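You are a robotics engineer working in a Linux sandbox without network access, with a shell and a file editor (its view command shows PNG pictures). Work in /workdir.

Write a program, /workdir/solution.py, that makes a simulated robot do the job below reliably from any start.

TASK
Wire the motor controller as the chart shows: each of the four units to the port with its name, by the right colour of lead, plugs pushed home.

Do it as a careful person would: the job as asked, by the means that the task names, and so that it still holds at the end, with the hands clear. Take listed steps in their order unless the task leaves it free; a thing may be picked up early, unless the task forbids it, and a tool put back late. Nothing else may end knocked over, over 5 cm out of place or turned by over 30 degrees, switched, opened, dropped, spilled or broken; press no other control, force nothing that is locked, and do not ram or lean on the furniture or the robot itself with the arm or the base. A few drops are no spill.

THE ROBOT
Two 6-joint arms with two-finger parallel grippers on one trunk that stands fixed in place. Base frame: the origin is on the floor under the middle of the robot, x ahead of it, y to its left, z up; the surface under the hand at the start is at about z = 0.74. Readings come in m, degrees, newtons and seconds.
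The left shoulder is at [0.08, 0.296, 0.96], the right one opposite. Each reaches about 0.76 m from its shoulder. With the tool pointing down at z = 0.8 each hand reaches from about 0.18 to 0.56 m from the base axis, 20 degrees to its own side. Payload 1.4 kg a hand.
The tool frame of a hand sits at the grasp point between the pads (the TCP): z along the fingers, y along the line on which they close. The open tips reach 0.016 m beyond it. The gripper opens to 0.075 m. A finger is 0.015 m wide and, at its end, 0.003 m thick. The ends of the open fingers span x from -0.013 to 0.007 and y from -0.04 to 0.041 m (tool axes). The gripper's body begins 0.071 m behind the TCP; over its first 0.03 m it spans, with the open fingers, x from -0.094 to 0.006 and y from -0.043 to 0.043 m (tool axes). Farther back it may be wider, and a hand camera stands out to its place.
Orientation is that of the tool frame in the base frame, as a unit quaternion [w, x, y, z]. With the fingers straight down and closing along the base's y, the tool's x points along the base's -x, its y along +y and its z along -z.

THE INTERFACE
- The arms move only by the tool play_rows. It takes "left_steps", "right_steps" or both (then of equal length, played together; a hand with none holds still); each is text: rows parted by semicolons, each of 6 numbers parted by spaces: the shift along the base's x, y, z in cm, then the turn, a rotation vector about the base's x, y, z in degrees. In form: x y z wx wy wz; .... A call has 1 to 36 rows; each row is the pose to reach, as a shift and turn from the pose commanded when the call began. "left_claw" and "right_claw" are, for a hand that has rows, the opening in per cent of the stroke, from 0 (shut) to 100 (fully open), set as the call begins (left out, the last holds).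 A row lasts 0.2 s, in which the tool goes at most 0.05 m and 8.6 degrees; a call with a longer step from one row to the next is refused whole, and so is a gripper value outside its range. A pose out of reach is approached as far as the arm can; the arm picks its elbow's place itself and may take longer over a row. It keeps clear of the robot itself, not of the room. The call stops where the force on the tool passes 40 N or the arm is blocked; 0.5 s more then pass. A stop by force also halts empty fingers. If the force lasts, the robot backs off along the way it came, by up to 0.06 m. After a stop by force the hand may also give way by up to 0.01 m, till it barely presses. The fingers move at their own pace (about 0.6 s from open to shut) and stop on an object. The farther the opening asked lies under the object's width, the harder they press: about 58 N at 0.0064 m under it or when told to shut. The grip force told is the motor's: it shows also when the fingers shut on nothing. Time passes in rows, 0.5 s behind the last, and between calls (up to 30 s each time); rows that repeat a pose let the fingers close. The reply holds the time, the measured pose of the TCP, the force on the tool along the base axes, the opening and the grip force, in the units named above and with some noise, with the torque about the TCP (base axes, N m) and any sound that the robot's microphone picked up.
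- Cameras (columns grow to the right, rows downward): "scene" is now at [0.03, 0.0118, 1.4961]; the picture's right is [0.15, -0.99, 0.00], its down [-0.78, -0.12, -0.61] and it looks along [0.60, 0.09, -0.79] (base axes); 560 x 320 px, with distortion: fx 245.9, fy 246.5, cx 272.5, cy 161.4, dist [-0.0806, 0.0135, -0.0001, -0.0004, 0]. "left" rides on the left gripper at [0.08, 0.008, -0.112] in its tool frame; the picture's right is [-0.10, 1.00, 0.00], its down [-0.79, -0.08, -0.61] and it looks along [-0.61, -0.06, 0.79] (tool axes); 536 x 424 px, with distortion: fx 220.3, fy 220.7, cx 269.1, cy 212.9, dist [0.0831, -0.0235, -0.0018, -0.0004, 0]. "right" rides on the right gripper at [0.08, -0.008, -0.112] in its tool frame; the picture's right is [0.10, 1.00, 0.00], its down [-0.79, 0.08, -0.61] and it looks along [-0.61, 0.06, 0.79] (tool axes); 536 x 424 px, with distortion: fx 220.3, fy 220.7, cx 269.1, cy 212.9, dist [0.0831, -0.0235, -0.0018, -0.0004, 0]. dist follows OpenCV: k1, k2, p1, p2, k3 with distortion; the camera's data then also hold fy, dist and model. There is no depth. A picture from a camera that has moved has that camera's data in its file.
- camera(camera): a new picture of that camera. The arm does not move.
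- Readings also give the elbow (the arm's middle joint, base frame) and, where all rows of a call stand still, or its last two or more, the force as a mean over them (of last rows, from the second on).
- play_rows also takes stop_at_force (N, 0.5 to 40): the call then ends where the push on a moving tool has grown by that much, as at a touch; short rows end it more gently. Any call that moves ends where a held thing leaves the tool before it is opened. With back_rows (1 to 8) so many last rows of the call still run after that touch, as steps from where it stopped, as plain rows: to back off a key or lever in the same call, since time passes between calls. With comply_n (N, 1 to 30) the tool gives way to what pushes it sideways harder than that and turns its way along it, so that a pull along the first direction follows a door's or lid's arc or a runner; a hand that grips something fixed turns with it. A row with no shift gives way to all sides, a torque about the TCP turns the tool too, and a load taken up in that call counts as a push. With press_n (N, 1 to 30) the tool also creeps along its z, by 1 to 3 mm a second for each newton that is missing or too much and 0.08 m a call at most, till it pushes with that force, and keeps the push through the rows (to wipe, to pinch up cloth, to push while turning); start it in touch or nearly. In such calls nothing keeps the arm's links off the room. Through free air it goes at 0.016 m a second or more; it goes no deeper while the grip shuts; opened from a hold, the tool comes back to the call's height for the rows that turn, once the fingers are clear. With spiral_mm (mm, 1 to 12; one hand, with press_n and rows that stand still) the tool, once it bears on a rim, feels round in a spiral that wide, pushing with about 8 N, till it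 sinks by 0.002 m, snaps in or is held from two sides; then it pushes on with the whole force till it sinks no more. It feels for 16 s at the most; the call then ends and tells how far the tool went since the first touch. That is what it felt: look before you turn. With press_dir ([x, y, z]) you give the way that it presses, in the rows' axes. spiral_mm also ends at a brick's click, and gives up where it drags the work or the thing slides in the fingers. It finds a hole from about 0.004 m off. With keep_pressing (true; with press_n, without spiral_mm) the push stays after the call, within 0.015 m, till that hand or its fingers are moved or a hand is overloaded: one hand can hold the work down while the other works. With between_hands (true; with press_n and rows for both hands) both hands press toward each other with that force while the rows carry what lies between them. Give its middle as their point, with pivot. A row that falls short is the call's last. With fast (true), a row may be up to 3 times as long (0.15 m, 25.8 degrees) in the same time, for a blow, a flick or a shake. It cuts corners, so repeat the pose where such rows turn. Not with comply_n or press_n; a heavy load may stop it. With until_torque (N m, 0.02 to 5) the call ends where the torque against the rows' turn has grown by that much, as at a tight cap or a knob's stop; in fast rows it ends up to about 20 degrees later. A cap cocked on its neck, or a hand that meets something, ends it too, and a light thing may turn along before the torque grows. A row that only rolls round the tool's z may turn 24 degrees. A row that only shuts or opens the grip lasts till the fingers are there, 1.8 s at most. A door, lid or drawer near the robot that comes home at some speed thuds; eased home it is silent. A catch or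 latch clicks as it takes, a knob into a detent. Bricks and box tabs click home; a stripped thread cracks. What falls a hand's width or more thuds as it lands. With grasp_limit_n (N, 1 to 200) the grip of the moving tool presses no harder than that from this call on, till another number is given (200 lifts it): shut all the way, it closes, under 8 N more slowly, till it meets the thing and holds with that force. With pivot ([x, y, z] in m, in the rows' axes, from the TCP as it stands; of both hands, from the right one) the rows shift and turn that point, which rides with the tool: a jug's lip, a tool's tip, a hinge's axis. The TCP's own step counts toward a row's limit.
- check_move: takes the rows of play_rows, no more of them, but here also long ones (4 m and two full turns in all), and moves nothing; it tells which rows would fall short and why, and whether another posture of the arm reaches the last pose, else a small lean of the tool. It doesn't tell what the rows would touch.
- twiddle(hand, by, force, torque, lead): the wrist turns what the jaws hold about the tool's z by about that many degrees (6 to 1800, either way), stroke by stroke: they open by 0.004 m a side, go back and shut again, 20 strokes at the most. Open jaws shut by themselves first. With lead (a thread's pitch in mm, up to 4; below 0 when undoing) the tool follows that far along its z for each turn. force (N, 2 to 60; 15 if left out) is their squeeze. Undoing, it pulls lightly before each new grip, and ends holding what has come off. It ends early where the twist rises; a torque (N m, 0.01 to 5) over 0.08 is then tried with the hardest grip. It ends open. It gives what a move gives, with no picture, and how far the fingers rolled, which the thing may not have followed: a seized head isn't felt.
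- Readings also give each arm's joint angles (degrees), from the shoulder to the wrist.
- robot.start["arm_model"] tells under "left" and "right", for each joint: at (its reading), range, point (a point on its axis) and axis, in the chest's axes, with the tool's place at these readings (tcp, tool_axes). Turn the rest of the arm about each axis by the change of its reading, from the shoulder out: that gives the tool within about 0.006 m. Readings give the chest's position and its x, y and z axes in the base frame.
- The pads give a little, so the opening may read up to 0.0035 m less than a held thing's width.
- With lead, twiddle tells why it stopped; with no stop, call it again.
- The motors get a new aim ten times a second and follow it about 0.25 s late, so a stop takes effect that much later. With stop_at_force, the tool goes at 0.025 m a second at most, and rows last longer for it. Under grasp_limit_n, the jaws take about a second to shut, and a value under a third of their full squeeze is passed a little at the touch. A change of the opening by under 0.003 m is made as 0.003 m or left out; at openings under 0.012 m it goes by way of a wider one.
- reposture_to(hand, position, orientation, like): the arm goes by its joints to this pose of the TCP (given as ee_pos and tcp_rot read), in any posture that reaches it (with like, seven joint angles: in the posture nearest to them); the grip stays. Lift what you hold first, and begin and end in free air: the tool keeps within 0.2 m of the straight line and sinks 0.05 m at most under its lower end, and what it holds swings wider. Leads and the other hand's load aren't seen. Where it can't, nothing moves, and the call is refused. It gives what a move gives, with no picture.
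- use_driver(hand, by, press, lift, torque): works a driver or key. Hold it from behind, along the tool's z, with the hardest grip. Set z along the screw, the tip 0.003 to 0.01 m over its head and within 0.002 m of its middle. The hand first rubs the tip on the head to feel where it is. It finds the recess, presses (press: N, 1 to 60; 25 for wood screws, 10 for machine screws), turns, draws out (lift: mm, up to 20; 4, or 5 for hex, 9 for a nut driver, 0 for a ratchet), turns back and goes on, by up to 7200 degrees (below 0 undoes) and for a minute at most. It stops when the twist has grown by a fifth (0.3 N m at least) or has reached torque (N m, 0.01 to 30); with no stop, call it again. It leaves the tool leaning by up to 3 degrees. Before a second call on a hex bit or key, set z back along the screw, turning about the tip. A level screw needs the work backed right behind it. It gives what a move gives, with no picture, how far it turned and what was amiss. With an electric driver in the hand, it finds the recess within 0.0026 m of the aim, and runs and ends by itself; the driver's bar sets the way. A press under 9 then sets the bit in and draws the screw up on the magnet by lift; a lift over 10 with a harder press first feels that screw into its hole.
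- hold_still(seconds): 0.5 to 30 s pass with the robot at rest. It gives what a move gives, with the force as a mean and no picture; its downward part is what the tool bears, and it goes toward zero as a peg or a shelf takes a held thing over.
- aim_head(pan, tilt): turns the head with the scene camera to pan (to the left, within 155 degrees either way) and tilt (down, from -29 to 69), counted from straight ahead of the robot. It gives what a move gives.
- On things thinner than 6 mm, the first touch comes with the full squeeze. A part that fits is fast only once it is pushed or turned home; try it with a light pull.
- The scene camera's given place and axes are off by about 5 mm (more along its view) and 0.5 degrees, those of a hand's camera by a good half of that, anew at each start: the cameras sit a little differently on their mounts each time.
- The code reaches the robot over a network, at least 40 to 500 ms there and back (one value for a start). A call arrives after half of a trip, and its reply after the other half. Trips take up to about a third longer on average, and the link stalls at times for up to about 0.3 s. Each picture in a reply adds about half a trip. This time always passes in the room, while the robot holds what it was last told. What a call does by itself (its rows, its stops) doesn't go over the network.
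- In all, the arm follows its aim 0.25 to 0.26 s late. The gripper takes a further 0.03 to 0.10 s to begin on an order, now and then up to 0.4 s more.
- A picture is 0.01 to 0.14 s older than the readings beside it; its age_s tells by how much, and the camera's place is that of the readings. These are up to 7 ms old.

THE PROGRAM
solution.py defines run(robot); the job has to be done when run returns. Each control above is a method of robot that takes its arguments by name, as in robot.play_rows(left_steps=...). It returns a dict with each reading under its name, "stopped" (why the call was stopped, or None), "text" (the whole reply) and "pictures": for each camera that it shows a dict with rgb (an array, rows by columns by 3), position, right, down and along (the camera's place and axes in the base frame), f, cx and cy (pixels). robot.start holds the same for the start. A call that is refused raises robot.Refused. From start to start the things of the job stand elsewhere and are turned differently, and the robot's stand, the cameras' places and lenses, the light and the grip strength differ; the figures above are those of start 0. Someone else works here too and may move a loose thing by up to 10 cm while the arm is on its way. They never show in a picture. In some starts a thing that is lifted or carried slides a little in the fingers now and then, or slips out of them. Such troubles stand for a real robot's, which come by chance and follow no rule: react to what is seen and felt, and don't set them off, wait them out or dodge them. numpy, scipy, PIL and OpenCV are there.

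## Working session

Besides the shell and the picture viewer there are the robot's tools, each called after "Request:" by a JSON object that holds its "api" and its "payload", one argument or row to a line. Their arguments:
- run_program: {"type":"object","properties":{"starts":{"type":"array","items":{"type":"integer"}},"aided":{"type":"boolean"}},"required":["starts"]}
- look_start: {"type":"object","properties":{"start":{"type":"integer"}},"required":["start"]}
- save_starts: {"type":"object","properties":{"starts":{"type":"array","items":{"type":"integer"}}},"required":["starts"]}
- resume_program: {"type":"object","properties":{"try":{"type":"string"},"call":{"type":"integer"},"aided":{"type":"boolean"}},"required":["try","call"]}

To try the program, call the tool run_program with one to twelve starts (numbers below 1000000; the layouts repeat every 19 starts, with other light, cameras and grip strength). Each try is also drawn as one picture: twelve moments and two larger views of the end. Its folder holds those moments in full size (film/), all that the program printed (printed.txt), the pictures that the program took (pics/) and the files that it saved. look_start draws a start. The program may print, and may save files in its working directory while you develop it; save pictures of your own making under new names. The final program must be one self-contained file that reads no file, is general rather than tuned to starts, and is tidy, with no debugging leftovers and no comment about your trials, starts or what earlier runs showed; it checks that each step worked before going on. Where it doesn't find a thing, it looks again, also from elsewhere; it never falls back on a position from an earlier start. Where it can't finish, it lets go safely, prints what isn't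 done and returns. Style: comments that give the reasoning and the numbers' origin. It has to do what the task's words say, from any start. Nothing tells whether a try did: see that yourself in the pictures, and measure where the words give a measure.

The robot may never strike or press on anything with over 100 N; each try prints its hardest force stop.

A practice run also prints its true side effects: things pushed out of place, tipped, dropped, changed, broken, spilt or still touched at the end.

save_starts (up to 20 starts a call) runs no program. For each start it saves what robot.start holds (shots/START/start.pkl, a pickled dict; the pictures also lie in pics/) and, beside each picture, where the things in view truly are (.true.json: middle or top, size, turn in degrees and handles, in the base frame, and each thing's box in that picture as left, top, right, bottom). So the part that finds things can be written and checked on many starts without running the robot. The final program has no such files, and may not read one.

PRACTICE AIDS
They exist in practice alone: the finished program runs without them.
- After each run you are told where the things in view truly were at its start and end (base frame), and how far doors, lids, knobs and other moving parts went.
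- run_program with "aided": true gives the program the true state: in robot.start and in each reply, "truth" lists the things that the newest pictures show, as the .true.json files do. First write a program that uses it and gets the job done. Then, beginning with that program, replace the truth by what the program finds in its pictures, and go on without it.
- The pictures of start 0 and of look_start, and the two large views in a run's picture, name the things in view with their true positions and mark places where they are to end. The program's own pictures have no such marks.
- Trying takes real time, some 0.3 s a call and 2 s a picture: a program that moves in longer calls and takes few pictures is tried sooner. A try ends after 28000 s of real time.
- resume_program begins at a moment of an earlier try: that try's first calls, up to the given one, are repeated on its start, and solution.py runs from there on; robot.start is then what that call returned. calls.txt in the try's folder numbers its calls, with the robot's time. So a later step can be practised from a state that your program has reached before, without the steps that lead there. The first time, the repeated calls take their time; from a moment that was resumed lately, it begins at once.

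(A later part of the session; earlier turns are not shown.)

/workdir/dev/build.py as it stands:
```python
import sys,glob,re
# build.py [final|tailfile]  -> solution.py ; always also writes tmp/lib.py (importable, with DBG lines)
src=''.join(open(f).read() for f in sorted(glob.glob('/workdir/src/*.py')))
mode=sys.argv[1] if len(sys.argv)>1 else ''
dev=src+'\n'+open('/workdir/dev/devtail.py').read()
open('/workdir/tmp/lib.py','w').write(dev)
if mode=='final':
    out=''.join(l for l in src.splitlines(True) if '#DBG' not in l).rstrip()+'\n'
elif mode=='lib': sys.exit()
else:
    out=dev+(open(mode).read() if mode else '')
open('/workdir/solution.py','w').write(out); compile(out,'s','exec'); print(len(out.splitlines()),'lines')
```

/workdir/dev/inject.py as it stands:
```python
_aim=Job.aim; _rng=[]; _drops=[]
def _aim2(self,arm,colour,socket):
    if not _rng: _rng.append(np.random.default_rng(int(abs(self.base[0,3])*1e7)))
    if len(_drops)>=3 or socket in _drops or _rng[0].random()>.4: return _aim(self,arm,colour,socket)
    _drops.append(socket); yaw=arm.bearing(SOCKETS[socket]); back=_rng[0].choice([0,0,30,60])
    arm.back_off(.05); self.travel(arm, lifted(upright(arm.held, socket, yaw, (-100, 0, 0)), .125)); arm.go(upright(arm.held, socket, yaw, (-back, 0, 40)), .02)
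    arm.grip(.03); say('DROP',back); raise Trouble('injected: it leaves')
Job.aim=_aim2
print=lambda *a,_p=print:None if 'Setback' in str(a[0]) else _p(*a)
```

Request:
{"api": "run_program", "payload": {
  "starts": [19,22,23,25,29,30,35,36],
  "aided": true
}}

```text
start 19: the program crashed; ended at 8 s after 4 calls; force stops 0; side effects: none; picture: runs/028_start19/film.png
truly, at the start (base frame, m): yellow lead middle [0.403, 0.141, 0.743]; yellow plug middle [0.409, 0.405, 0.747], turned 171.0 degrees; yellow plug middle [0.397, -0.124, 0.747], turned 7.0 degrees; red lead middle [0.354, -0.012, 0.743]; red plug middle [0.3, 0.245, 0.747], turned 30.0 degrees; red plug middle [0.38, -0.275, 0.747], turned 176.0 degrees; blue lead middle [0.332, 0.069, 0.744]; blue plug middle [0.328, 0.33, 0.747], turned 14.0 degrees; blue plug middle [0.355, -0.186, 0.747], turned -161.0 degrees; green lead middle [0.451, -0.026, 0.743]; green plug middle [0.437, 0.238, 0.747], turned 13.0 degrees; green plug middle [0.483, -0.286, 0.747], turned 96.0 degrees
truly, at the end (base frame, m): yellow lead middle [0.403, 0.141, 0.743]; yellow plug middle [0.409, 0.405, 0.747], turned 171.0 degrees; yellow plug middle [0.397, -0.124, 0.747], turned 7.0 degrees; red lead middle [0.354, -0.012, 0.743]; red plug middle [0.3, 0.245, 0.747], turned 30.0 degrees; red plug middle [0.38, -0.275, 0.747], turned 176.0 degrees; blue lead middle [0.332, 0.069, 0.744]; blue plug middle [0.328, 0.33, 0.747], turned 14.0 degrees; blue plug middle [0.355, -0.186, 0.747], turned -161.0 degrees; green lead middle [0.451, -0.026, 0.743]; green plug middle [0.437, 0.238, 0.747], turned 13.0 degrees; green plug middle [0.483, -0.286, 0.747], turned 96.0 degrees
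Traceback (most recent call last):
  File "solution.py", line 1315, in run
    try: _main(Spy(robot))
         ~~~~~^^^^^^^^^^^^
  File "solution.py", line 1289, in run
    Job(robot).work()
    ~~~~~~~~~~~~~~~^^
  File "solution.py", line 1265, in work
    self.orient()
    ~~~~~~~~~~~^^
  File "solution.py", line 964, in orient
    wiring = read_chart(view) if score > .65 else None      # wrong places score up to 0.62
             ~~~~~~~~~~^^^^^^
  File "solution.py", line 282, in read_chart
    DBG['chart'] = (round(best, 1), round(second, 1), order); say('chart', DBG['chart']) #DBG
                                                              ~~~^^^^^^^^^^^^^^^^^^^^^^^
  File "solution.py", line 1299, in say
    print(len(_LOG)-1,*a,file=_f,flush=True)
    ~~~~~^^^^^^^^^^^^^^^^^^^^^^^^^^^^^^^^^^^
TypeError: <lambda>() got an unexpected keyword argument 'file'

During handling of the above exception, another exception occurred:

Traceback (most recent call last):
  File "solution.py", line 1316, in run
    except Exception: say(_tb.format_exc()); print(_tb.format_exc()[-400:])
                      ~~~^^^^^^^^^^^^^^^^^^
  File "solution.py", line 1299, in say
    print(len(_LOG)-1,*a,file=_f,flush=True)
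    ~~~~~^^^^^^^^^^^^^^^^^^^^^^^^^^^^^^^^^^^
TypeError: <lambda>() got an unexpected keyword argument 'file'

During handling of the above exception, another exception occurred:

Traceback (most recent call last):
  File "solution.py", line 1318, in run
    say('real s',round(_time.time()-t),'cpu',round(_time.process_time()-c)); _pk.dump(_LOG,open('log.pkl','wb')); _pk.dump(_VIEWS,open('views.pkl','wb'))
    ~~~^^^^^^^^^^^^^^^^^^^^^^^^^^^^^^^^^^^^^^^^^^^^^^^^^^^^^^^^^^^^^^^^^^^^
  File "solution.py", line 1299, in say
    print(len(_LOG)-1,*a,file=_f,flush=True)
    ~~~~~^^^^^^^^^^^^^^^^^^^^^^^^^^^^^^^^^^^
TypeError: <lambda>() got an unexpected keyword argument 'file'

start 22: the program crashed; ended at 8 s after 4 calls; force stops 0; side effects: none; picture: runs/028_start22/film.png
truly, at the start (base frame, m): yellow lead middle [0.389, -0.062, 0.744]; yellow plug middle [0.465, 0.188, 0.75], turned -14.0 degrees; yellow plug middle [0.364, -0.324, 0.747], turned 169.0 degrees; red lead middle [0.308, 0.052, 0.743]; red plug middle [0.316, 0.317, 0.747], turned 170.0 degrees; red plug middle [0.302, -0.213, 0.747], turned 7.0 degrees; blue lead middle [0.397, -0.048, 0.744]; blue plug middle [0.358, 0.211, 0.747], turned 173.0 degrees; blue plug middle [0.427, -0.309, 0.747], turned 13.0 degrees; green lead middle [0.419, 0.097, 0.743]; green plug middle [0.406, 0.362, 0.747], turned 11.0 degrees; green plug middle [0.431, -0.167, 0.747], turned 11.0 degrees
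truly, at the end (base frame, m): yellow lead middle [0.389, -0.062, 0.744]; yellow plug middle [0.465, 0.188, 0.75], turned -14.0 degrees; yellow plug middle [0.364, -0.324, 0.747], turned 169.0 degrees; red lead middle [0.308, 0.052, 0.743]; red plug middle [0.316, 0.317, 0.747], turned 170.0 degrees; red plug middle [0.302, -0.213, 0.747], turned 7.0 degrees; blue lead middle [0.397, -0.048, 0.744]; blue plug middle [0.358, 0.211, 0.747], turned 173.0 degrees; blue plug middle [0.427, -0.309, 0.747], turned 13.0 degrees; green lead middle [0.419, 0.097, 0.743]; green plug middle [0.406, 0.362, 0.747], turned 11.0 degrees; green plug middle [0.431, -0.167, 0.747], turned 11.0 degrees
Traceback (most recent call last):
  File "solution.py", line 1315, in run
    try: _main(Spy(robot))
         ~~~~~^^^^^^^^^^^^
  File "solution.py", line 1289, in run
    Job(robot).work()
    ~~~~~~~~~~~~~~~^^
  File "solution.py", line 1265, in work
    self.orient()
    ~~~~~~~~~~~^^
  File "solution.py", line 964, in orient
    wiring = read_chart(view) if score > .65 else None      # wrong places score up to 0.62
             ~~~~~~~~~~^^^^^^
  File "solution.py", line 282, in read_chart
    DBG['chart'] = (round(best, 1), round(second, 1), order); say('chart', DBG['chart']) #DBG
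                                                              ~~~^^^^^^^^^^^^^^^^^^^^^^^
  File "solution.py", line 1299, in say
    print(len(_LOG)-1,*a,file=_f,flush=True)
    ~~~~~^^^^^^^^^^^^^^^^^^^^^^^^^^^^^^^^^^^
TypeError: <lambda>() got an unexpected keyword argument 'file'

During handling of the above exception, another exception occurred:

Traceback (most recent call last):
  File "solution.py", line 1316, in run
    except Exception: say(_tb.format_exc()); print(_tb.format_exc()[-400:])
                      ~~~^^^^^^^^^^^^^^^^^^
  File "solution.py", line 1299, in say
    print(len(_LOG)-1,*a,file=_f,flush=True)
    ~~~~~^^^^^^^^^^^^^^^^^^^^^^^^^^^^^^^^^^^
TypeError: <lambda>() got an unexpected keyword argument 'file'

During handling of the above exception, another exception occurred:

Traceback (most recent call last):
  File "solution.py", line 1318, in run
    say('real s',round(_time.time()-t),'cpu',round(_time.process_time()-c)); _pk.dump(_LOG,open('log.pkl','wb')); _pk.dump(_VIEWS,open('views.pkl','wb'))
    ~~~^^^^^^^^^^^^^^^^^^^^^^^^^^^^^^^^^^^^^^^^^^^^^^^^^^^^^^^^^^^^^^^^^^^^
  File "solution.py", line 1299, in say
    print(len(_LOG)-1,*a,file=_f,flush=True)
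    ~~~~~^^^^^^^^^^^^^^^^^^^^^^^^^^^^^^^^^^^
TypeError: <lambda>() got an unexpected keyword argument 'file'

start 23: the program crashed; ended at 8 s after 4 calls; force stops 0; side effects: none; picture: runs/028_start23/film.png
truly, at the start (base frame, m): yellow lead middle [0.412, -0.041, 0.747]; yellow plug middle [0.457, 0.198, 0.748], turned 15.0 degrees; yellow plug middle [0.362, -0.281, 0.747], turned -162.0 degrees; red lead middle [0.384, -0.047, 0.743]; red plug middle [0.341, 0.21, 0.747], turned 6.0 degrees; red plug middle [0.43, -0.305, 0.747], turned 14.0 degrees; blue lead middle [0.459, 0.188, 0.743]; blue plug middle [0.456, 0.453, 0.747], turned 9.0 degrees; blue plug middle [0.463, -0.076, 0.747], turned 173.0 degrees; green lead middle [0.417, 0.075, 0.743]; green plug middle [0.397, 0.339, 0.747], turned 15.0 degrees; green plug middle [0.435, -0.189, 0.747], turned 12.0 degrees
truly, at the end (base frame, m): yellow lead middle [0.412, -0.041, 0.747]; yellow plug middle [0.457, 0.198, 0.748], turned 15.0 degrees; yellow plug middle [0.362, -0.281, 0.747], turned -162.0 degrees; red lead middle [0.384, -0.047, 0.743]; red plug middle [0.341, 0.21, 0.747], turned 6.0 degrees; red plug middle [0.43, -0.305, 0.747], turned 14.0 degrees; blue lead middle [0.459, 0.188, 0.743]; blue plug middle [0.456, 0.453, 0.747], turned 9.0 degrees; blue plug middle [0.463, -0.076, 0.747], turned 173.0 degrees; green lead middle [0.417, 0.075, 0.743]; green plug middle [0.397, 0.339, 0.747], turned 15.0 degrees; green plug middle [0.435, -0.189, 0.747], turned 12.0 degrees
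Traceback (most recent call last):
  File "solution.py", line 1315, in run
    try: _main(Spy(robot))
         ~~~~~^^^^^^^^^^^^
  File "solution.py", line 1289, in run
    Job(robot).work()
    ~~~~~~~~~~~~~~~^^
  File "solution.py", line 1265, in work
    self.orient()
    ~~~~~~~~~~~^^
  File "solution.py", line 964, in orient
    wiring = read_chart(view) if score > .65 else None      # wrong places score up to 0.62
             ~~~~~~~~~~^^^^^^
  File "solution.py", line 282, in read_chart
    DBG['chart'] = (round(best, 1), round(second, 1), order); say('chart', DBG['chart']) #DBG
                                                              ~~~^^^^^^^^^^^^^^^^^^^^^^^
  File "solution.py", line 1299, in say
    print(len(_LOG)-1,*a,file=_f,flush=True)
    ~~~~~^^^^^^^^^^^^^^^^^^^^^^^^^^^^^^^^^^^
TypeError: <lambda>() got an unexpected keyword argument 'file'

During handling of the above exception, another exception occurred:

Traceback (most recent call last):
  File "solution.py", line 1316, in run
    except Exception: say(_tb.format_exc()); print(_tb.format_exc()[-400:])
                      ~~~^^^^^^^^^^^^^^^^^^
  File "solution.py", line 1299, in say
    print(len(_LOG)-1,*a,file=_f,flush=True)
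    ~~~~~^^^^^^^^^^^^^^^^^^^^^^^^^^^^^^^^^^^
TypeError: <lambda>() got an unexpected keyword argument 'file'

During handling of the above exception, another exception occurred:

Traceback (most recent call last):
  File "solution.py", line 1318, in run
    say('real s',round(_time.time()-t),'cpu',round(_time.process_time()-c)); _pk.dump(_LOG,open('log.pkl','wb')); _pk.dump(_VIEWS,open('views.pkl','wb'))
    ~~~^^^^^^^^^^^^^^^^^^^^^^^^^^^^^^^^^^^^^^^^^^^^^^^^^^^^^^^^^^^^^^^^^^^^
  File "solution.py", line 1299, in say
    print(len(_LOG)-1,*a,file=_f,flush=True)
    ~~~~~^^^^^^^^^^^^^^^^^^^^^^^^^^^^^^^^^^^
TypeError: <lambda>() got an unexpected keyword argument 'file'

start 25: the program crashed; ended at 16 s after 5 calls; force stops 0; side effects: none; picture: runs/028_start25/film.png
truly, at the start (base frame, m): yellow lead middle [0.42, -0.125, 0.743]; yellow plug middle [0.472, 0.134, 0.747], turned 143.0 degrees; yellow plug middle [0.368, -0.385, 0.747], turned -3.0 degrees; red lead middle [0.346, -0.048, 0.743]; red plug middle [0.329, 0.216, 0.747], turned 176.0 degrees; red plug middle [0.368, -0.312, 0.747], turned 12.0 degrees; blue lead middle [0.356, 0.118, 0.744]; blue plug middle [0.343, 0.381, 0.747], turned 9.0 degrees; blue plug middle [0.322, -0.139, 0.747], turned -22.0 degrees; green lead middle [0.428, 0.089, 0.743]; green plug middle [0.436, 0.354, 0.747], turned 6.0 degrees; green plug middle [0.423, -0.175, 0.747], turned 179.0 degrees
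truly, at the end (base frame, m): yellow lead middle [0.42, -0.125, 0.743]; yellow plug middle [0.472, 0.134, 0.747], turned 143.0 degrees; yellow plug middle [0.368, -0.385, 0.747], turned -3.0 degrees; red lead middle [0.346, -0.048, 0.743]; red plug middle [0.329, 0.216, 0.747], turned 176.0 degrees; red plug middle [0.368, -0.312, 0.747], turned 12.0 degrees; blue lead middle [0.356, 0.118, 0.744]; blue plug middle [0.343, 0.381, 0.747], turned 9.0 degrees; blue plug middle [0.322, -0.139, 0.747], turned -22.0 degrees; green lead middle [0.428, 0.089, 0.743]; green plug middle [0.436, 0.354, 0.747], turned 6.0 degrees; green plug middle [0.423, -0.175, 0.747], turned 179.0 degrees
Traceback (most recent call last):
  File "solution.py", line 1315, in run
    try: _main(Spy(robot))
         ~~~~~^^^^^^^^^^^^
  File "solution.py", line 1289, in run
    Job(robot).work()
    ~~~~~~~~~~~~~~~^^
  File "solution.py", line 1265, in work
    self.orient()
    ~~~~~~~~~~~^^
  File "solution.py", line 964, in orient
    wiring = read_chart(view) if score > .65 else None      # wrong places score up to 0.62
             ~~~~~~~~~~^^^^^^
  File "solution.py", line 282, in read_chart
    DBG['chart'] = (round(best, 1), round(second, 1), order); say('chart', DBG['chart']) #DBG
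                                                              ~~~^^^^^^^^^^^^^^^^^^^^^^^
  File "solution.py", line 1299, in say
    print(len(_LOG)-1,*a,file=_f,flush=True)
    ~~~~~^^^^^^^^^^^^^^^^^^^^^^^^^^^^^^^^^^^
TypeError: <lambda>() got an unexpected keyword argument 'file'

During handling of the above exception, another exception occurred:

Traceback (most recent call last):
  File "solution.py", line 1316, in run
    except Exception: say(_tb.format_exc()); print(_tb.format_exc()[-400:])
                      ~~~^^^^^^^^^^^^^^^^^^
  File "solution.py", line 1299, in say
    print(len(_LOG)-1,*a,file=_f,flush=True)
    ~~~~~^^^^^^^^^^^^^^^^^^^^^^^^^^^^^^^^^^^
TypeError: <lambda>() got an unexpected keyword argument 'file'

During handling of the above exception, another exception occurred:

Traceback (most recent call last):
  File "solution.py", line 1318, in run
    say('real s',round(_time.time()-t),'cpu',round(_time.process_time()-c)); _pk.dump(_LOG,open('log.pkl','wb')); _pk.dump(_VIEWS,open('views.pkl','wb'))
    ~~~^^^^^^^^^^^^^^^^^^^^^^^^^^^^^^^^^^^^^^^^^^^^^^^^^^^^^^^^^^^^^^^^^^^^
  File "solution.py", line 1299, in say
    print(len(_LOG)-1,*a,file=_f,flush=True)
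    ~~~~~^^^^^^^^^^^^^^^^^^^^^^^^^^^^^^^^^^^
TypeError: <lambda>() got an unexpected keyword argument 'file'

start 29: the program crashed; ended at 8 s after 4 calls; force stops 0; side effects: none; picture: runs/028_start29/film.png
truly, at the start (base frame, m): yellow lead middle [0.428, -0.15, 0.743]; yellow plug middle [0.496, 0.095, 0.747], turned -50.0 degrees; yellow plug middle [0.425, -0.413, 0.747], turned 173.0 degrees; red lead middle [0.343, -0.172, 0.743]; red plug middle [0.321, 0.092, 0.747], turned 20.0 degrees; red plug middle [0.369, -0.436, 0.747], turned 176.0 degrees; blue lead middle [0.401, 0.078, 0.743]; blue plug middle [0.437, 0.34, 0.747], turned 36.0 degrees; blue plug middle [0.379, -0.185, 0.747], turned 41.0 degrees; green lead middle [0.424, -0.03, 0.746]; green plug middle [0.373, 0.215, 0.747], turned 23.0 degrees; green plug middle [0.321, -0.24, 0.748], turned 119.0 degrees
truly, at the end (base frame, m): yellow lead middle [0.428, -0.15, 0.743]; yellow plug middle [0.496, 0.095, 0.747], turned -50.0 degrees; yellow plug middle [0.425, -0.413, 0.747], turned 173.0 degrees; red lead middle [0.343, -0.172, 0.743]; red plug middle [0.321, 0.092, 0.747], turned 20.0 degrees; red plug middle [0.369, -0.436, 0.747], turned 176.0 degrees; blue lead middle [0.401, 0.078, 0.743]; blue plug middle [0.437, 0.34, 0.747], turned 36.0 degrees; blue plug middle [0.379, -0.185, 0.747], turned 41.0 degrees; green lead middle [0.424, -0.03, 0.746]; green plug middle [0.373, 0.215, 0.747], turned 23.0 degrees; green plug middle [0.321, -0.24, 0.748], turned 119.0 degrees
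Traceback (most recent call last):
  File "solution.py", line 1315, in run
    try: _main(Spy(robot))
         ~~~~~^^^^^^^^^^^^
  File "solution.py", line 1289, in run
    Job(robot).work()
    ~~~~~~~~~~~~~~~^^
  File "solution.py", line 1265, in work
    self.orient()
    ~~~~~~~~~~~^^
  File "solution.py", line 964, in orient
    wiring = read_chart(view) if score > .65 else None      # wrong places score up to 0.62
             ~~~~~~~~~~^^^^^^
  File "solution.py", line 282, in read_chart
    DBG['chart'] = (round(best, 1), round(second, 1), order); say('chart', DBG['chart']) #DBG
                                                              ~~~^^^^^^^^^^^^^^^^^^^^^^^
  File "solution.py", line 1299, in say
    print(len(_LOG)-1,*a,file=_f,flush=True)
    ~~~~~^^^^^^^^^^^^^^^^^^^^^^^^^^^^^^^^^^^
TypeError: <lambda>() got an unexpected keyword argument 'file'

During handling of the above exception, another exception occurred:

Traceback (most recent call last):
  File "solution.py", line 1316, in run
    except Exception: say(_tb.format_exc()); print(_tb.format_exc()[-400:])
                      ~~~^^^^^^^^^^^^^^^^^^
  File "solution.py", line 1299, in say
    print(len(_LOG)-1,*a,file=_f,flush=True)
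    ~~~~~^^^^^^^^^^^^^^^^^^^^^^^^^^^^^^^^^^^
TypeError: <lambda>() got an unexpected keyword argument 'file'

During handling of the above exception, another exception occurred:

Traceback (most recent call last):
  File "solution.py", line 1318, in run
    say('real s',round(_time.time()-t),'cpu',round(_time.process_time()-c)); _pk.dump(_LOG,open('log.pkl','wb')); _pk.dump(_VIEWS,open('views.pkl','wb'))
    ~~~^^^^^^^^^^^^^^^^^^^^^^^^^^^^^^^^^^^^^^^^^^^^^^^^^^^^^^^^^^^^^^^^^^^^
  File "solution.py", line 1299, in say
    print(len(_LOG)-1,*a,file=_f,flush=True)
    ~~~~~^^^^^^^^^^^^^^^^^^^^^^^^^^^^^^^^^^^
TypeError: <lambda>() got an unexpected keyword argument 'file'

start 30: the program crashed; ended at 9 s after 4 calls; force stops 0; side effects: none; picture: runs/028_start30/film.png
truly, at the start (base frame, m): yellow lead middle [0.392, -0.048, 0.744]; yellow plug middle [0.382, 0.21, 0.747], turned -10.0 degrees; yellow plug middle [0.424, -0.309, 0.747], turned 176.0 degrees; red lead middle [0.327, -0.052, 0.743]; red plug middle [0.276, 0.208, 0.747], turned -179.0 degrees; red plug middle [0.378, -0.311, 0.747], turned 19.0 degrees; blue lead middle [0.4, 0.109, 0.744]; blue plug middle [0.454, 0.352, 0.747], turned 17.0 degrees; blue plug middle [0.361, -0.131, 0.747], turned -163.0 degrees; green lead middle [0.377, 0.03, 0.744]; green plug middle [0.409, 0.29, 0.747], turned 168.0 degrees; green plug middle [0.384, -0.232, 0.747], turned 10.0 degrees
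truly, at the end (base frame, m): yellow lead middle [0.392, -0.048, 0.744]; yellow plug middle [0.382, 0.21, 0.747], turned -10.0 degrees; yellow plug middle [0.424, -0.309, 0.747], turned 176.0 degrees; red lead middle [0.327, -0.052, 0.743]; red plug middle [0.276, 0.208, 0.747], turned -179.0 degrees; red plug middle [0.378, -0.311, 0.747], turned 19.0 degrees; blue lead middle [0.4, 0.109, 0.744]; blue plug middle [0.454, 0.352, 0.747], turned 17.0 degrees; blue plug middle [0.361, -0.131, 0.747], turned -163.0 degrees; green lead middle [0.377, 0.03, 0.744]; green plug middle [0.409, 0.29, 0.747], turned 168.0 degrees; green plug middle [0.384, -0.232, 0.747], turned 10.0 degrees
Traceback (most recent call last):
  File "solution.py", line 1315, in run
    try: _main(Spy(robot))
         ~~~~~^^^^^^^^^^^^
  File "solution.py", line 1289, in run
    Job(robot).work()
    ~~~~~~~~~~~~~~~^^
  File "solution.py", line 1265, in work
    self.orient()
    ~~~~~~~~~~~^^
  File "solution.py", line 964, in orient
    wiring = read_chart(view) if score > .65 else None      # wrong places score up to 0.62
             ~~~~~~~~~~^^^^^^
  File "solution.py", line 282, in read_chart
    DBG['chart'] = (round(best, 1), round(second, 1), order); say('chart', DBG['chart']) #DBG
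                                                              ~~~^^^^^^^^^^^^^^^^^^^^^^^
  File "solution.py", line 1299, in say
    print(len(_LOG)-1,*a,file=_f,flush=True)
    ~~~~~^^^^^^^^^^^^^^^^^^^^^^^^^^^^^^^^^^^
TypeError: <lambda>() got an unexpected keyword argument 'file'

During handling of the above exception, another exception occurred:

Traceback (most recent call last):
  File "solution.py", line 1316, in run
    except Exception: say(_tb.format_exc()); print(_tb.format_exc()[-400:])
                      ~~~^^^^^^^^^^^^^^^^^^
  File "solution.py", line 1299, in say
    print(len(_LOG)-1,*a,file=_f,flush=True)
    ~~~~~^^^^^^^^^^^^^^^^^^^^^^^^^^^^^^^^^^^
TypeError: <lambda>() got an unexpected keyword argument 'file'

During handling of the above exception, another exception occurred:

Traceback (most recent call last):
  File "solution.py", line 1318, in run
    say('real s',round(_time.time()-t),'cpu',round(_time.process_time()-c)); _pk.dump(_LOG,open('log.pkl','wb')); _pk.dump(_VIEWS,open('views.pkl','wb'))
    ~~~^^^^^^^^^^^^^^^^^^^^^^^^^^^^^^^^^^^^^^^^^^^^^^^^^^^^^^^^^^^^^^^^^^^^
  File "solution.py", line 1299, in say
    print(len(_LOG)-1,*a,file=_f,flush=True)
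    ~~~~~^^^^^^^^^^^^^^^^^^^^^^^^^^^^^^^^^^^
TypeError: <lambda>() got an unexpected keyword argument 'file'

start 35: the program crashed; ended at 9 s after 4 calls; force stops 0; side effects: none; picture: runs/028_start35/film.png
truly, at the start (base frame, m): yellow lead middle [0.403, -0.094, 0.744]; yellow plug middle [0.493, 0.147, 0.747], turned 137.0 degrees; yellow plug middle [0.37, -0.355, 0.747], turned 3.0 degrees; red lead middle [0.328, 0.109, 0.744]; red plug middle [0.321, 0.374, 0.747], turned 8.0 degrees; red plug middle [0.372, -0.15, 0.747], turned -168.0 degrees; blue lead middle [0.335, -0.041, 0.743]; blue plug middle [0.376, 0.221, 0.747], turned 0.0 degrees; blue plug middle [0.295, -0.303, 0.747], turned 161.0 degrees; green lead middle [0.413, 0.064, 0.743]; green plug middle [0.409, 0.329, 0.747], turned 9.0 degrees; green plug middle [0.416, -0.2, 0.747], turned 9.0 degrees
truly, at the end (base frame, m): yellow lead middle [0.403, -0.094, 0.744]; yellow plug middle [0.493, 0.147, 0.747], turned 137.0 degrees; yellow plug middle [0.37, -0.355, 0.747], turned 3.0 degrees; red lead middle [0.328, 0.109, 0.744]; red plug middle [0.321, 0.374, 0.747], turned 8.0 degrees; red plug middle [0.372, -0.15, 0.747], turned -168.0 degrees; blue lead middle [0.335, -0.041, 0.743]; blue plug middle [0.376, 0.221, 0.747], turned 0.0 degrees; blue plug middle [0.295, -0.303, 0.747], turned 161.0 degrees; green lead middle [0.413, 0.064, 0.743]; green plug middle [0.409, 0.329, 0.747], turned 9.0 degrees; green plug middle [0.416, -0.2, 0.747], turned 9.0 degrees
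Traceback (most recent call last):
  File "solution.py", line 1315, in run
    try: _main(Spy(robot))
         ~~~~~^^^^^^^^^^^^
  File "solution.py", line 1289, in run
    Job(robot).work()
    ~~~~~~~~~~~~~~~^^
  File "solution.py", line 1265, in work
    self.orient()
    ~~~~~~~~~~~^^
  File "solution.py", line 964, in orient
    wiring = read_chart(view) if score > .65 else None      # wrong places score up to 0.62
             ~~~~~~~~~~^^^^^^
  File "solution.py", line 282, in read_chart
    DBG['chart'] = (round(best, 1), round(second, 1), order); say('chart', DBG['chart']) #DBG
                                                              ~~~^^^^^^^^^^^^^^^^^^^^^^^
  File "solution.py", line 1299, in say
    print(len(_LOG)-1,*a,file=_f,flush=True)
    ~~~~~^^^^^^^^^^^^^^^^^^^^^^^^^^^^^^^^^^^
TypeError: <lambda>() got an unexpected keyword argument 'file'

During handling of the above exception, another exception occurred:

Traceback (most recent call last):
  File "solution.py", line 1316, in run
    except Exception: say(_tb.format_exc()); print(_tb.format_exc()[-400:])
                      ~~~^^^^^^^^^^^^^^^^^^
  File "solution.py", line 1299, in say
    print(len(_LOG)-1,*a,file=_f,flush=True)
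    ~~~~~^^^^^^^^^^^^^^^^^^^^^^^^^^^^^^^^^^^
TypeError: <lambda>() got an unexpected keyword argument 'file'

During handling of the above exception, another exception occurred:

Traceback (most recent call last):
  File "solution.py", line 1318, in run
    say('real s',round(_time.time()-t),'cpu',round(_time.process_time()-c)); _pk.dump(_LOG,open('log.pkl','wb')); _pk.dump(_VIEWS,open('views.pkl','wb'))
    ~~~^^^^^^^^^^^^^^^^^^^^^^^^^^^^^^^^^^^^^^^^^^^^^^^^^^^^^^^^^^^^^^^^^^^^
  File "solution.py", line 1299, in say
    print(len(_LOG)-1,*a,file=_f,flush=True)
    ~~~~~^^^^^^^^^^^^^^^^^^^^^^^^^^^^^^^^^^^
TypeError: <lambda>() got an unexpected keyword argument 'file'

start 36: the program crashed; ended at 8 s after 4 calls; force stops 0; side effects: none; picture: runs/028_start36/film.png
truly, at the start (base frame, m): yellow lead middle [0.388, -0.033, 0.744]; yellow plug middle [0.389, 0.23, 0.747], turned -175.0 degrees; yellow plug middle [0.379, -0.297, 0.747], turned 6.0 degrees; red lead middle [0.321, 0.012, 0.743]; red plug middle [0.311, 0.276, 0.747], turned 174.0 degrees; red plug middle [0.332, -0.253, 0.747], turned 10.0 degrees; blue lead middle [0.395, -0.036, 0.743]; blue plug middle [0.35, 0.223, 0.747], turned 8.0 degrees; blue plug middle [0.445, -0.295, 0.747], turned -178.0 degrees; green lead middle [0.421, 0.079, 0.744]; green plug middle [0.439, 0.343, 0.747], turned 5.0 degrees; green plug middle [0.363, -0.176, 0.747], turned 151.0 degrees
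truly, at the end (base frame, m): yellow lead middle [0.388, -0.033, 0.744]; yellow plug middle [0.389, 0.23, 0.747], turned -175.0 degrees; yellow plug middle [0.379, -0.297, 0.747], turned 6.0 degrees; red lead middle [0.321, 0.012, 0.743]; red plug middle [0.311, 0.276, 0.747], turned 174.0 degrees; red plug middle [0.332, -0.253, 0.747], turned 10.0 degrees; blue lead middle [0.395, -0.036, 0.743]; blue plug middle [0.35, 0.223, 0.747], turned 8.0 degrees; blue plug middle [0.445, -0.295, 0.747], turned -178.0 degrees; green lead middle [0.421, 0.079, 0.744]; green plug middle [0.439, 0.343, 0.747], turned 5.0 degrees; green plug middle [0.363, -0.176, 0.747], turned 151.0 degrees
Traceback (most recent call last):
  File "solution.py", line 1315, in run
    try: _main(Spy(robot))
         ~~~~~^^^^^^^^^^^^
  File "solution.py", line 1289, in run
    Job(robot).work()
    ~~~~~~~~~~~~~~~^^
  File "solution.py", line 1265, in work
    self.orient()
    ~~~~~~~~~~~^^
  File "solution.py", line 964, in orient
    wiring = read_chart(view) if score > .65 else None      # wrong places score up to 0.62
             ~~~~~~~~~~^^^^^^
  File "solution.py", line 282, in read_chart
    DBG['chart'] = (round(best, 1), round(second, 1), order); say('chart', DBG['chart']) #DBG
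                                                              ~~~^^^^^^^^^^^^^^^^^^^^^^^
  File "solution.py", line 1299, in say
    print(len(_LOG)-1,*a,file=_f,flush=True)
    ~~~~~^^^^^^^^^^^^^^^^^^^^^^^^^^^^^^^^^^^
TypeError: <lambda>() got an unexpected keyword argument 'file'

During handling of the above exception, another exception occurred:

Traceback (most recent call last):
  File "solution.py", line 1316, in run
    except Exception: say(_tb.format_exc()); print(_tb.format_exc()[-400:])
                      ~~~^^^^^^^^^^^^^^^^^^
  File "solution.py", line 1299, in say
    print(len(_LOG)-1,*a,file=_f,flush=True)
    ~~~~~^^^^^^^^^^^^^^^^^^^^^^^^^^^^^^^^^^^
TypeError: <lambda>() got an unexpected keyword argument 'file'

During handling of the above exception, another exception occurred:

Traceback (most recent call last):
  File "solution.py", line 1318, in run
    say('real s',round(_time.time()-t),'cpu',round(_time.process_time()-c)); _pk.dump(_LOG,open('log.pkl','wb')); _pk.dump(_VIEWS,open('views.pkl','wb'))
    ~~~^^^^^^^^^^^^^^^^^^^^^^^^^^^^^^^^^^^^^^^^^^^^^^^^^^^^^^^^^^^^^^^^^^^^
  File "solution.py", line 1299, in say
    print(len(_LOG)-1,*a,file=_f,flush=True)
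    ~~~~~^^^^^^^^^^^^^^^^^^^^^^^^^^^^^^^^^^^
TypeError: <lambda>() got an unexpected keyword argument 'file'
```

```bash
cd /workdir; sed -i '$d' dev/inject.py; cat >> dev/inject.py <<'E'
def print(*a,_p=print,**k):
    if 'Setback' not in str(a[0]): _p(*a,**k)
E
python dev/build.py dev/inject.py; python -c "
import runpy,sys; g=runpy.run_path('solution.py'); g['print']('ok',file=sys.stdout,flush=True)"; rm -rf runs/028*
```

```text
1350 lines
ok
```

Request:
{"api": "run_program", "payload": {
  "starts": [19,22,23,25,29,30,35,36],
  "aided": true
}}

```text
start 19: the program ran to its end; ended at 663 s after 376 calls; force stops 0; side effects: none; picture: runs/029_start19/film.png
truly, at the start (base frame, m): yellow lead middle [0.403, 0.141, 0.743]; yellow plug middle [0.409, 0.405, 0.747], turned 171.0 degrees; yellow plug middle [0.397, -0.124, 0.747], turned 7.0 degrees; red lead middle [0.354, -0.012, 0.743]; red plug middle [0.3, 0.245, 0.747], turned 30.0 degrees; red plug middle [0.38, -0.275, 0.747], turned 176.0 degrees; blue lead middle [0.332, 0.069, 0.744]; blue plug middle [0.328, 0.33, 0.747], turned 14.0 degrees; blue plug middle [0.355, -0.186, 0.747], turned -161.0 degrees; green lead middle [0.451, -0.026, 0.743]; green plug middle [0.437, 0.238, 0.747], turned 13.0 degrees; green plug middle [0.483, -0.286, 0.747], turned 96.0 degrees
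truly, at the end (base frame, m): yellow lead middle [0.602, 0.238, 0.877]; yellow plug middle [0.527, 0.36, 0.79], turned 11.0 degrees; yellow plug middle [0.533, 0.086, 0.815], turned -147.0 degrees; red lead middle [0.576, -0.058, 0.884]; red plug middle [0.533, 0.138, 0.815], turned -15.0 degrees; red plug middle [0.527, -0.23, 0.805], turned 130.0 degrees; blue lead middle [0.509, 0.129, 0.801]; blue plug middle [0.527, 0.257, 0.785], turned 7.0 degrees; blue plug middle [0.533, -0.018, 0.816], turned -147.0 degrees; green lead middle [0.632, -0.064, 0.809]; green plug middle [0.533, 0.034, 0.815], turned -27.0 degrees; green plug middle [0.527, -0.188, 0.747], turned -83.0 degrees
Not plugged in: WHEEL unit

start 22: the program ran to its end; ended at 851 s after 482 calls; force stops 0; side effects: none; picture: runs/029_start22/film.png
truly, at the start (base frame, m): yellow lead middle [0.389, -0.062, 0.744]; yellow plug middle [0.465, 0.188, 0.75], turned -14.0 degrees; yellow plug middle [0.364, -0.324, 0.747], turned 169.0 degrees; red lead middle [0.308, 0.052, 0.743]; red plug middle [0.316, 0.317, 0.747], turned 170.0 degrees; red plug middle [0.302, -0.213, 0.747], turned 7.0 degrees; blue lead middle [0.397, -0.048, 0.744]; blue plug middle [0.358, 0.211, 0.747], turned 173.0 degrees; blue plug middle [0.427, -0.309, 0.747], turned 13.0 degrees; green lead middle [0.419, 0.097, 0.743]; green plug middle [0.406, 0.362, 0.747], turned 11.0 degrees; green plug middle [0.431, -0.167, 0.747], turned 11.0 degrees
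truly, at the end (base frame, m): yellow lead middle [0.508, 0.142, 0.805]; yellow plug middle [0.527, 0.31, 0.79], turned -22.0 degrees; red lead middle [0.538, -0.072, 0.864]; red plug middle [0.527, -0.28, 0.805], turned -178.0 degrees; blue lead middle [0.569, 0.087, 0.831]; blue plug middle [0.527, 0.207, 0.785], turned -5.0 degrees; blue plug middle [0.533, -0.068, 0.815], turned -153.0 degrees; green lead middle [0.5, -0.037, 0.811]; green plug middle [0.533, -0.016, 0.816], turned -32.0 degrees; green plug middle [0.527, -0.18, 0.795], turned 68.0 degrees
Not plugged in: PEDAL port

start 23: the program ran to its end; ended at 825 s after 450 calls; force stops 0; side effects: none; picture: runs/029_start23/film.png
truly, at the start (base frame, m): yellow lead middle [0.412, -0.041, 0.747]; yellow plug middle [0.457, 0.198, 0.748], turned 15.0 degrees; yellow plug middle [0.362, -0.281, 0.747], turned -162.0 degrees; red lead middle [0.384, -0.047, 0.743]; red plug middle [0.341, 0.21, 0.747], turned 6.0 degrees; red plug middle [0.43, -0.305, 0.747], turned 14.0 degrees; blue lead middle [0.459, 0.188, 0.743]; blue plug middle [0.456, 0.453, 0.747], turned 9.0 degrees; blue plug middle [0.463, -0.076, 0.747], turned 173.0 degrees; green lead middle [0.417, 0.075, 0.743]; green plug middle [0.397, 0.339, 0.747], turned 15.0 degrees; green plug middle [0.435, -0.189, 0.747], turned 12.0 degrees
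truly, at the end (base frame, m): yellow lead middle [0.516, 0.169, 0.814]; yellow plug middle [0.527, 0.359, 0.791], turned -124.0 degrees; yellow plug middle [0.598, 0.106, 0.807], turned -26.0 degrees; red lead middle [0.534, -0.024, 0.836]; red plug middle [0.569, 0.214, 0.783], turned -41.0 degrees; red plug middle [0.527, -0.231, 0.805], turned -171.0 degrees; blue lead middle [0.608, 0.123, 0.856]; blue plug middle [0.527, 0.257, 0.785], turned -6.0 degrees; blue plug middle [0.533, -0.018, 0.815], turned -145.0 degrees; green lead middle [0.564, 0.05, 0.811]; green plug middle [0.649, 0.202, 0.753], turned -143.0 degrees; green plug middle [0.527, -0.13, 0.796], turned -161.0 degrees
Not plugged in: PEDAL port, LAMP port, WHEEL port

start 25: the program ran to its end; ended at 1532 s after 616 calls; force stops 0; side effects: none; picture: runs/029_start25/film.png
truly, at the start (base frame, m): yellow lead middle [0.42, -0.125, 0.743]; yellow plug middle [0.472, 0.134, 0.747], turned 143.0 degrees; yellow plug middle [0.368, -0.385, 0.747], turned -3.0 degrees; red lead middle [0.346, -0.048, 0.743]; red plug middle [0.329, 0.216, 0.747], turned 176.0 degrees; red plug middle [0.368, -0.312, 0.747], turned 12.0 degrees; blue lead middle [0.356, 0.118, 0.744]; blue plug middle [0.343, 0.381, 0.747], turned 9.0 degrees; blue plug middle [0.322, -0.139, 0.747], turned -22.0 degrees; green lead middle [0.428, 0.089, 0.743]; green plug middle [0.436, 0.354, 0.747], turned 6.0 degrees; green plug middle [0.423, -0.175, 0.747], turned 179.0 degrees
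truly, at the end (base frame, m): yellow lead middle [0.576, 0.178, 0.809]; yellow plug middle [0.527, 0.31, 0.79], turned -92.0 degrees; yellow plug middle [0.534, 0.036, 0.815], turned 162.0 degrees; red lead middle [0.505, -0.075, 0.828]; red plug middle [0.523, 0.153, 0.762], turned -41.0 degrees; red plug middle [0.527, -0.28, 0.805], turned -175.0 degrees; blue lead middle [0.517, 0.062, 0.819]; blue plug middle [0.527, 0.207, 0.785], turned -10.0 degrees; blue plug middle [0.533, -0.068, 0.815], turned -156.0 degrees; green lead middle [0.488, -0.037, 0.821]; green plug middle [0.533, -0.016, 0.815], turned 90.0 degrees; green plug middle [0.527, -0.18, 0.795], turned 98.0 degrees
Not plugged in: PEDAL port

start 29: the program ran to its end; ended at 1097 s after 569 calls; force stops 0; side effects: none; picture: runs/029_start29/film.png
truly, at the start (base frame, m): yellow lead middle [0.428, -0.15, 0.743]; yellow plug middle [0.496, 0.095, 0.747], turned -50.0 degrees; yellow plug middle [0.425, -0.413, 0.747], turned 173.0 degrees; red lead middle [0.343, -0.172, 0.743]; red plug middle [0.321, 0.092, 0.747], turned 20.0 degrees; red plug middle [0.369, -0.436, 0.747], turned 176.0 degrees; blue lead middle [0.401, 0.078, 0.743]; blue plug middle [0.437, 0.34, 0.747], turned 36.0 degrees; blue plug middle [0.379, -0.185, 0.747], turned 41.0 degrees; green lead middle [0.424, -0.03, 0.746]; green plug middle [0.373, 0.215, 0.747], turned 23.0 degrees; green plug middle [0.321, -0.24, 0.748], turned 119.0 degrees
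truly, at the end (base frame, m): yellow lead middle [0.529, 0.097, 0.801]; yellow plug middle [0.527, 0.26, 0.79], turned -6.0 degrees; yellow plug middle [0.654, -0.029, 0.756], turned 6.0 degrees; red lead middle [0.536, -0.134, 0.838]; red plug middle [0.533, 0.038, 0.815], turned 67.0 degrees; red plug middle [0.527, -0.33, 0.805], turned -173.0 degrees; blue lead middle [0.603, 0.016, 0.875]; blue plug middle [0.527, 0.157, 0.785], turned -15.0 degrees; blue plug middle [0.533, -0.118, 0.815], turned 169.0 degrees; green lead middle [0.505, -0.12, 0.816]; green plug middle [0.534, -0.066, 0.816], turned 133.0 degrees; green plug middle [0.527, -0.23, 0.796], turned 5.0 degrees
Not plugged in: LAMP port

start 30: the program ran to its end; ended at 1103 s after 575 calls; force stops 0; side effects: none; picture: runs/029_start30/film.png
truly, at the start (base frame, m): yellow lead middle [0.392, -0.048, 0.744]; yellow plug middle [0.382, 0.21, 0.747], turned -10.0 degrees; yellow plug middle [0.424, -0.309, 0.747], turned 176.0 degrees; red lead middle [0.327, -0.052, 0.743]; red plug middle [0.276, 0.208, 0.747], turned -179.0 degrees; red plug middle [0.378, -0.311, 0.747], turned 19.0 degrees; blue lead middle [0.4, 0.109, 0.744]; blue plug middle [0.454, 0.352, 0.747], turned 17.0 degrees; blue plug middle [0.361, -0.131, 0.747], turned -163.0 degrees; green lead middle [0.377, 0.03, 0.744]; green plug middle [0.409, 0.29, 0.747], turned 168.0 degrees; green plug middle [0.384, -0.232, 0.747], turned 10.0 degrees
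truly, at the end (base frame, m): yellow lead middle [0.511, 0.124, 0.823]; yellow plug middle [0.527, 0.309, 0.79], turned 2.0 degrees; yellow plug middle [0.533, 0.036, 0.815], turned -149.0 degrees; red lead middle [0.525, -0.1, 0.838]; red plug middle [0.533, 0.088, 0.815], turned -23.0 degrees; red plug middle [0.527, -0.28, 0.805], turned 104.0 degrees; blue lead middle [0.499, 0.073, 0.806]; blue plug middle [0.527, 0.207, 0.785], turned -131.0 degrees; blue plug middle [0.533, -0.068, 0.815], turned 163.0 degrees; green lead middle [0.487, -0.056, 0.796]; green plug middle [0.533, -0.016, 0.815], turned -35.0 degrees; green plug middle [0.418, -0.245, 0.748], turned -21.0 degrees
Not plugged in: WHEEL unit

start 35: the program ran to its end; ended at 904 s after 447 calls; force stops 0; side effects: none; picture: runs/029_start35/film.png
truly, at the start (base frame, m): yellow lead middle [0.403, -0.094, 0.744]; yellow plug middle [0.493, 0.147, 0.747], turned 137.0 degrees; yellow plug middle [0.37, -0.355, 0.747], turned 3.0 degrees; red lead middle [0.328, 0.109, 0.744]; red plug middle [0.321, 0.374, 0.747], turned 8.0 degrees; red plug middle [0.372, -0.15, 0.747], turned -168.0 degrees; blue lead middle [0.335, -0.041, 0.743]; blue plug middle [0.376, 0.221, 0.747], turned 0.0 degrees; blue plug middle [0.295, -0.303, 0.747], turned 161.0 degrees; green lead middle [0.413, 0.064, 0.743]; green plug middle [0.409, 0.329, 0.747], turned 9.0 degrees; green plug middle [0.416, -0.2, 0.747], turned 9.0 degrees
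truly, at the end (base frame, m): yellow lead middle [0.532, 0.115, 0.83]; yellow plug middle [0.527, 0.31, 0.79], turned 90.0 degrees; yellow plug middle [0.533, 0.035, 0.815], turned -154.0 degrees; red lead middle [0.531, -0.091, 0.868]; red plug middle [0.533, 0.088, 0.815], turned -26.0 degrees; red plug middle [0.527, -0.281, 0.805], turned -174.0 degrees; blue lead middle [0.489, 0.032, 0.804]; blue plug middle [0.527, 0.206, 0.785], turned 87.0 degrees; blue plug middle [0.533, -0.068, 0.816], turned -155.0 degrees; green lead middle [0.503, -0.057, 0.811]; green plug middle [0.533, -0.016, 0.815], turned -31.0 degrees; green plug middle [0.526, -0.181, 0.796], turned -21.0 degrees
All eight plugs are home.

start 36: the program ran to its end; ended at 728 s after 436 calls; force stops 0; side effects: none; picture: runs/029_start36/film.png
truly, at the start (base frame, m): yellow lead middle [0.388, -0.033, 0.744]; yellow plug middle [0.389, 0.23, 0.747], turned -175.0 degrees; yellow plug middle [0.379, -0.297, 0.747], turned 6.0 degrees; red lead middle [0.321, 0.012, 0.743]; red plug middle [0.311, 0.276, 0.747], turned 174.0 degrees; red plug middle [0.332, -0.253, 0.747], turned 10.0 degrees; blue lead middle [0.395, -0.036, 0.743]; blue plug middle [0.35, 0.223, 0.747], turned 8.0 degrees; blue plug middle [0.445, -0.295, 0.747], turned -178.0 degrees; green lead middle [0.421, 0.079, 0.744]; green plug middle [0.439, 0.343, 0.747], turned 5.0 degrees; green plug middle [0.363, -0.176, 0.747], turned 151.0 degrees
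truly, at the end (base frame, m): yellow lead middle [0.606, 0.185, 0.864]; yellow plug middle [0.527, 0.31, 0.79], turned 3.0 degrees; yellow plug middle [0.533, 0.036, 0.815], turned -151.0 degrees; red lead middle [0.503, -0.077, 0.826]; red plug middle [0.527, -0.28, 0.805], turned -175.0 degrees; blue lead middle [0.506, 0.072, 0.801]; blue plug middle [0.527, 0.207, 0.785], turned -8.0 degrees; blue plug middle [0.533, -0.068, 0.815], turned -142.0 degrees; green lead middle [0.543, -0.076, 0.817]; green plug middle [0.533, -0.016, 0.815], turned -32.0 degrees; green plug middle [0.485, -0.241, 0.751], turned 42.0 degrees
Not plugged in: WHEEL unit, PEDAL port
```

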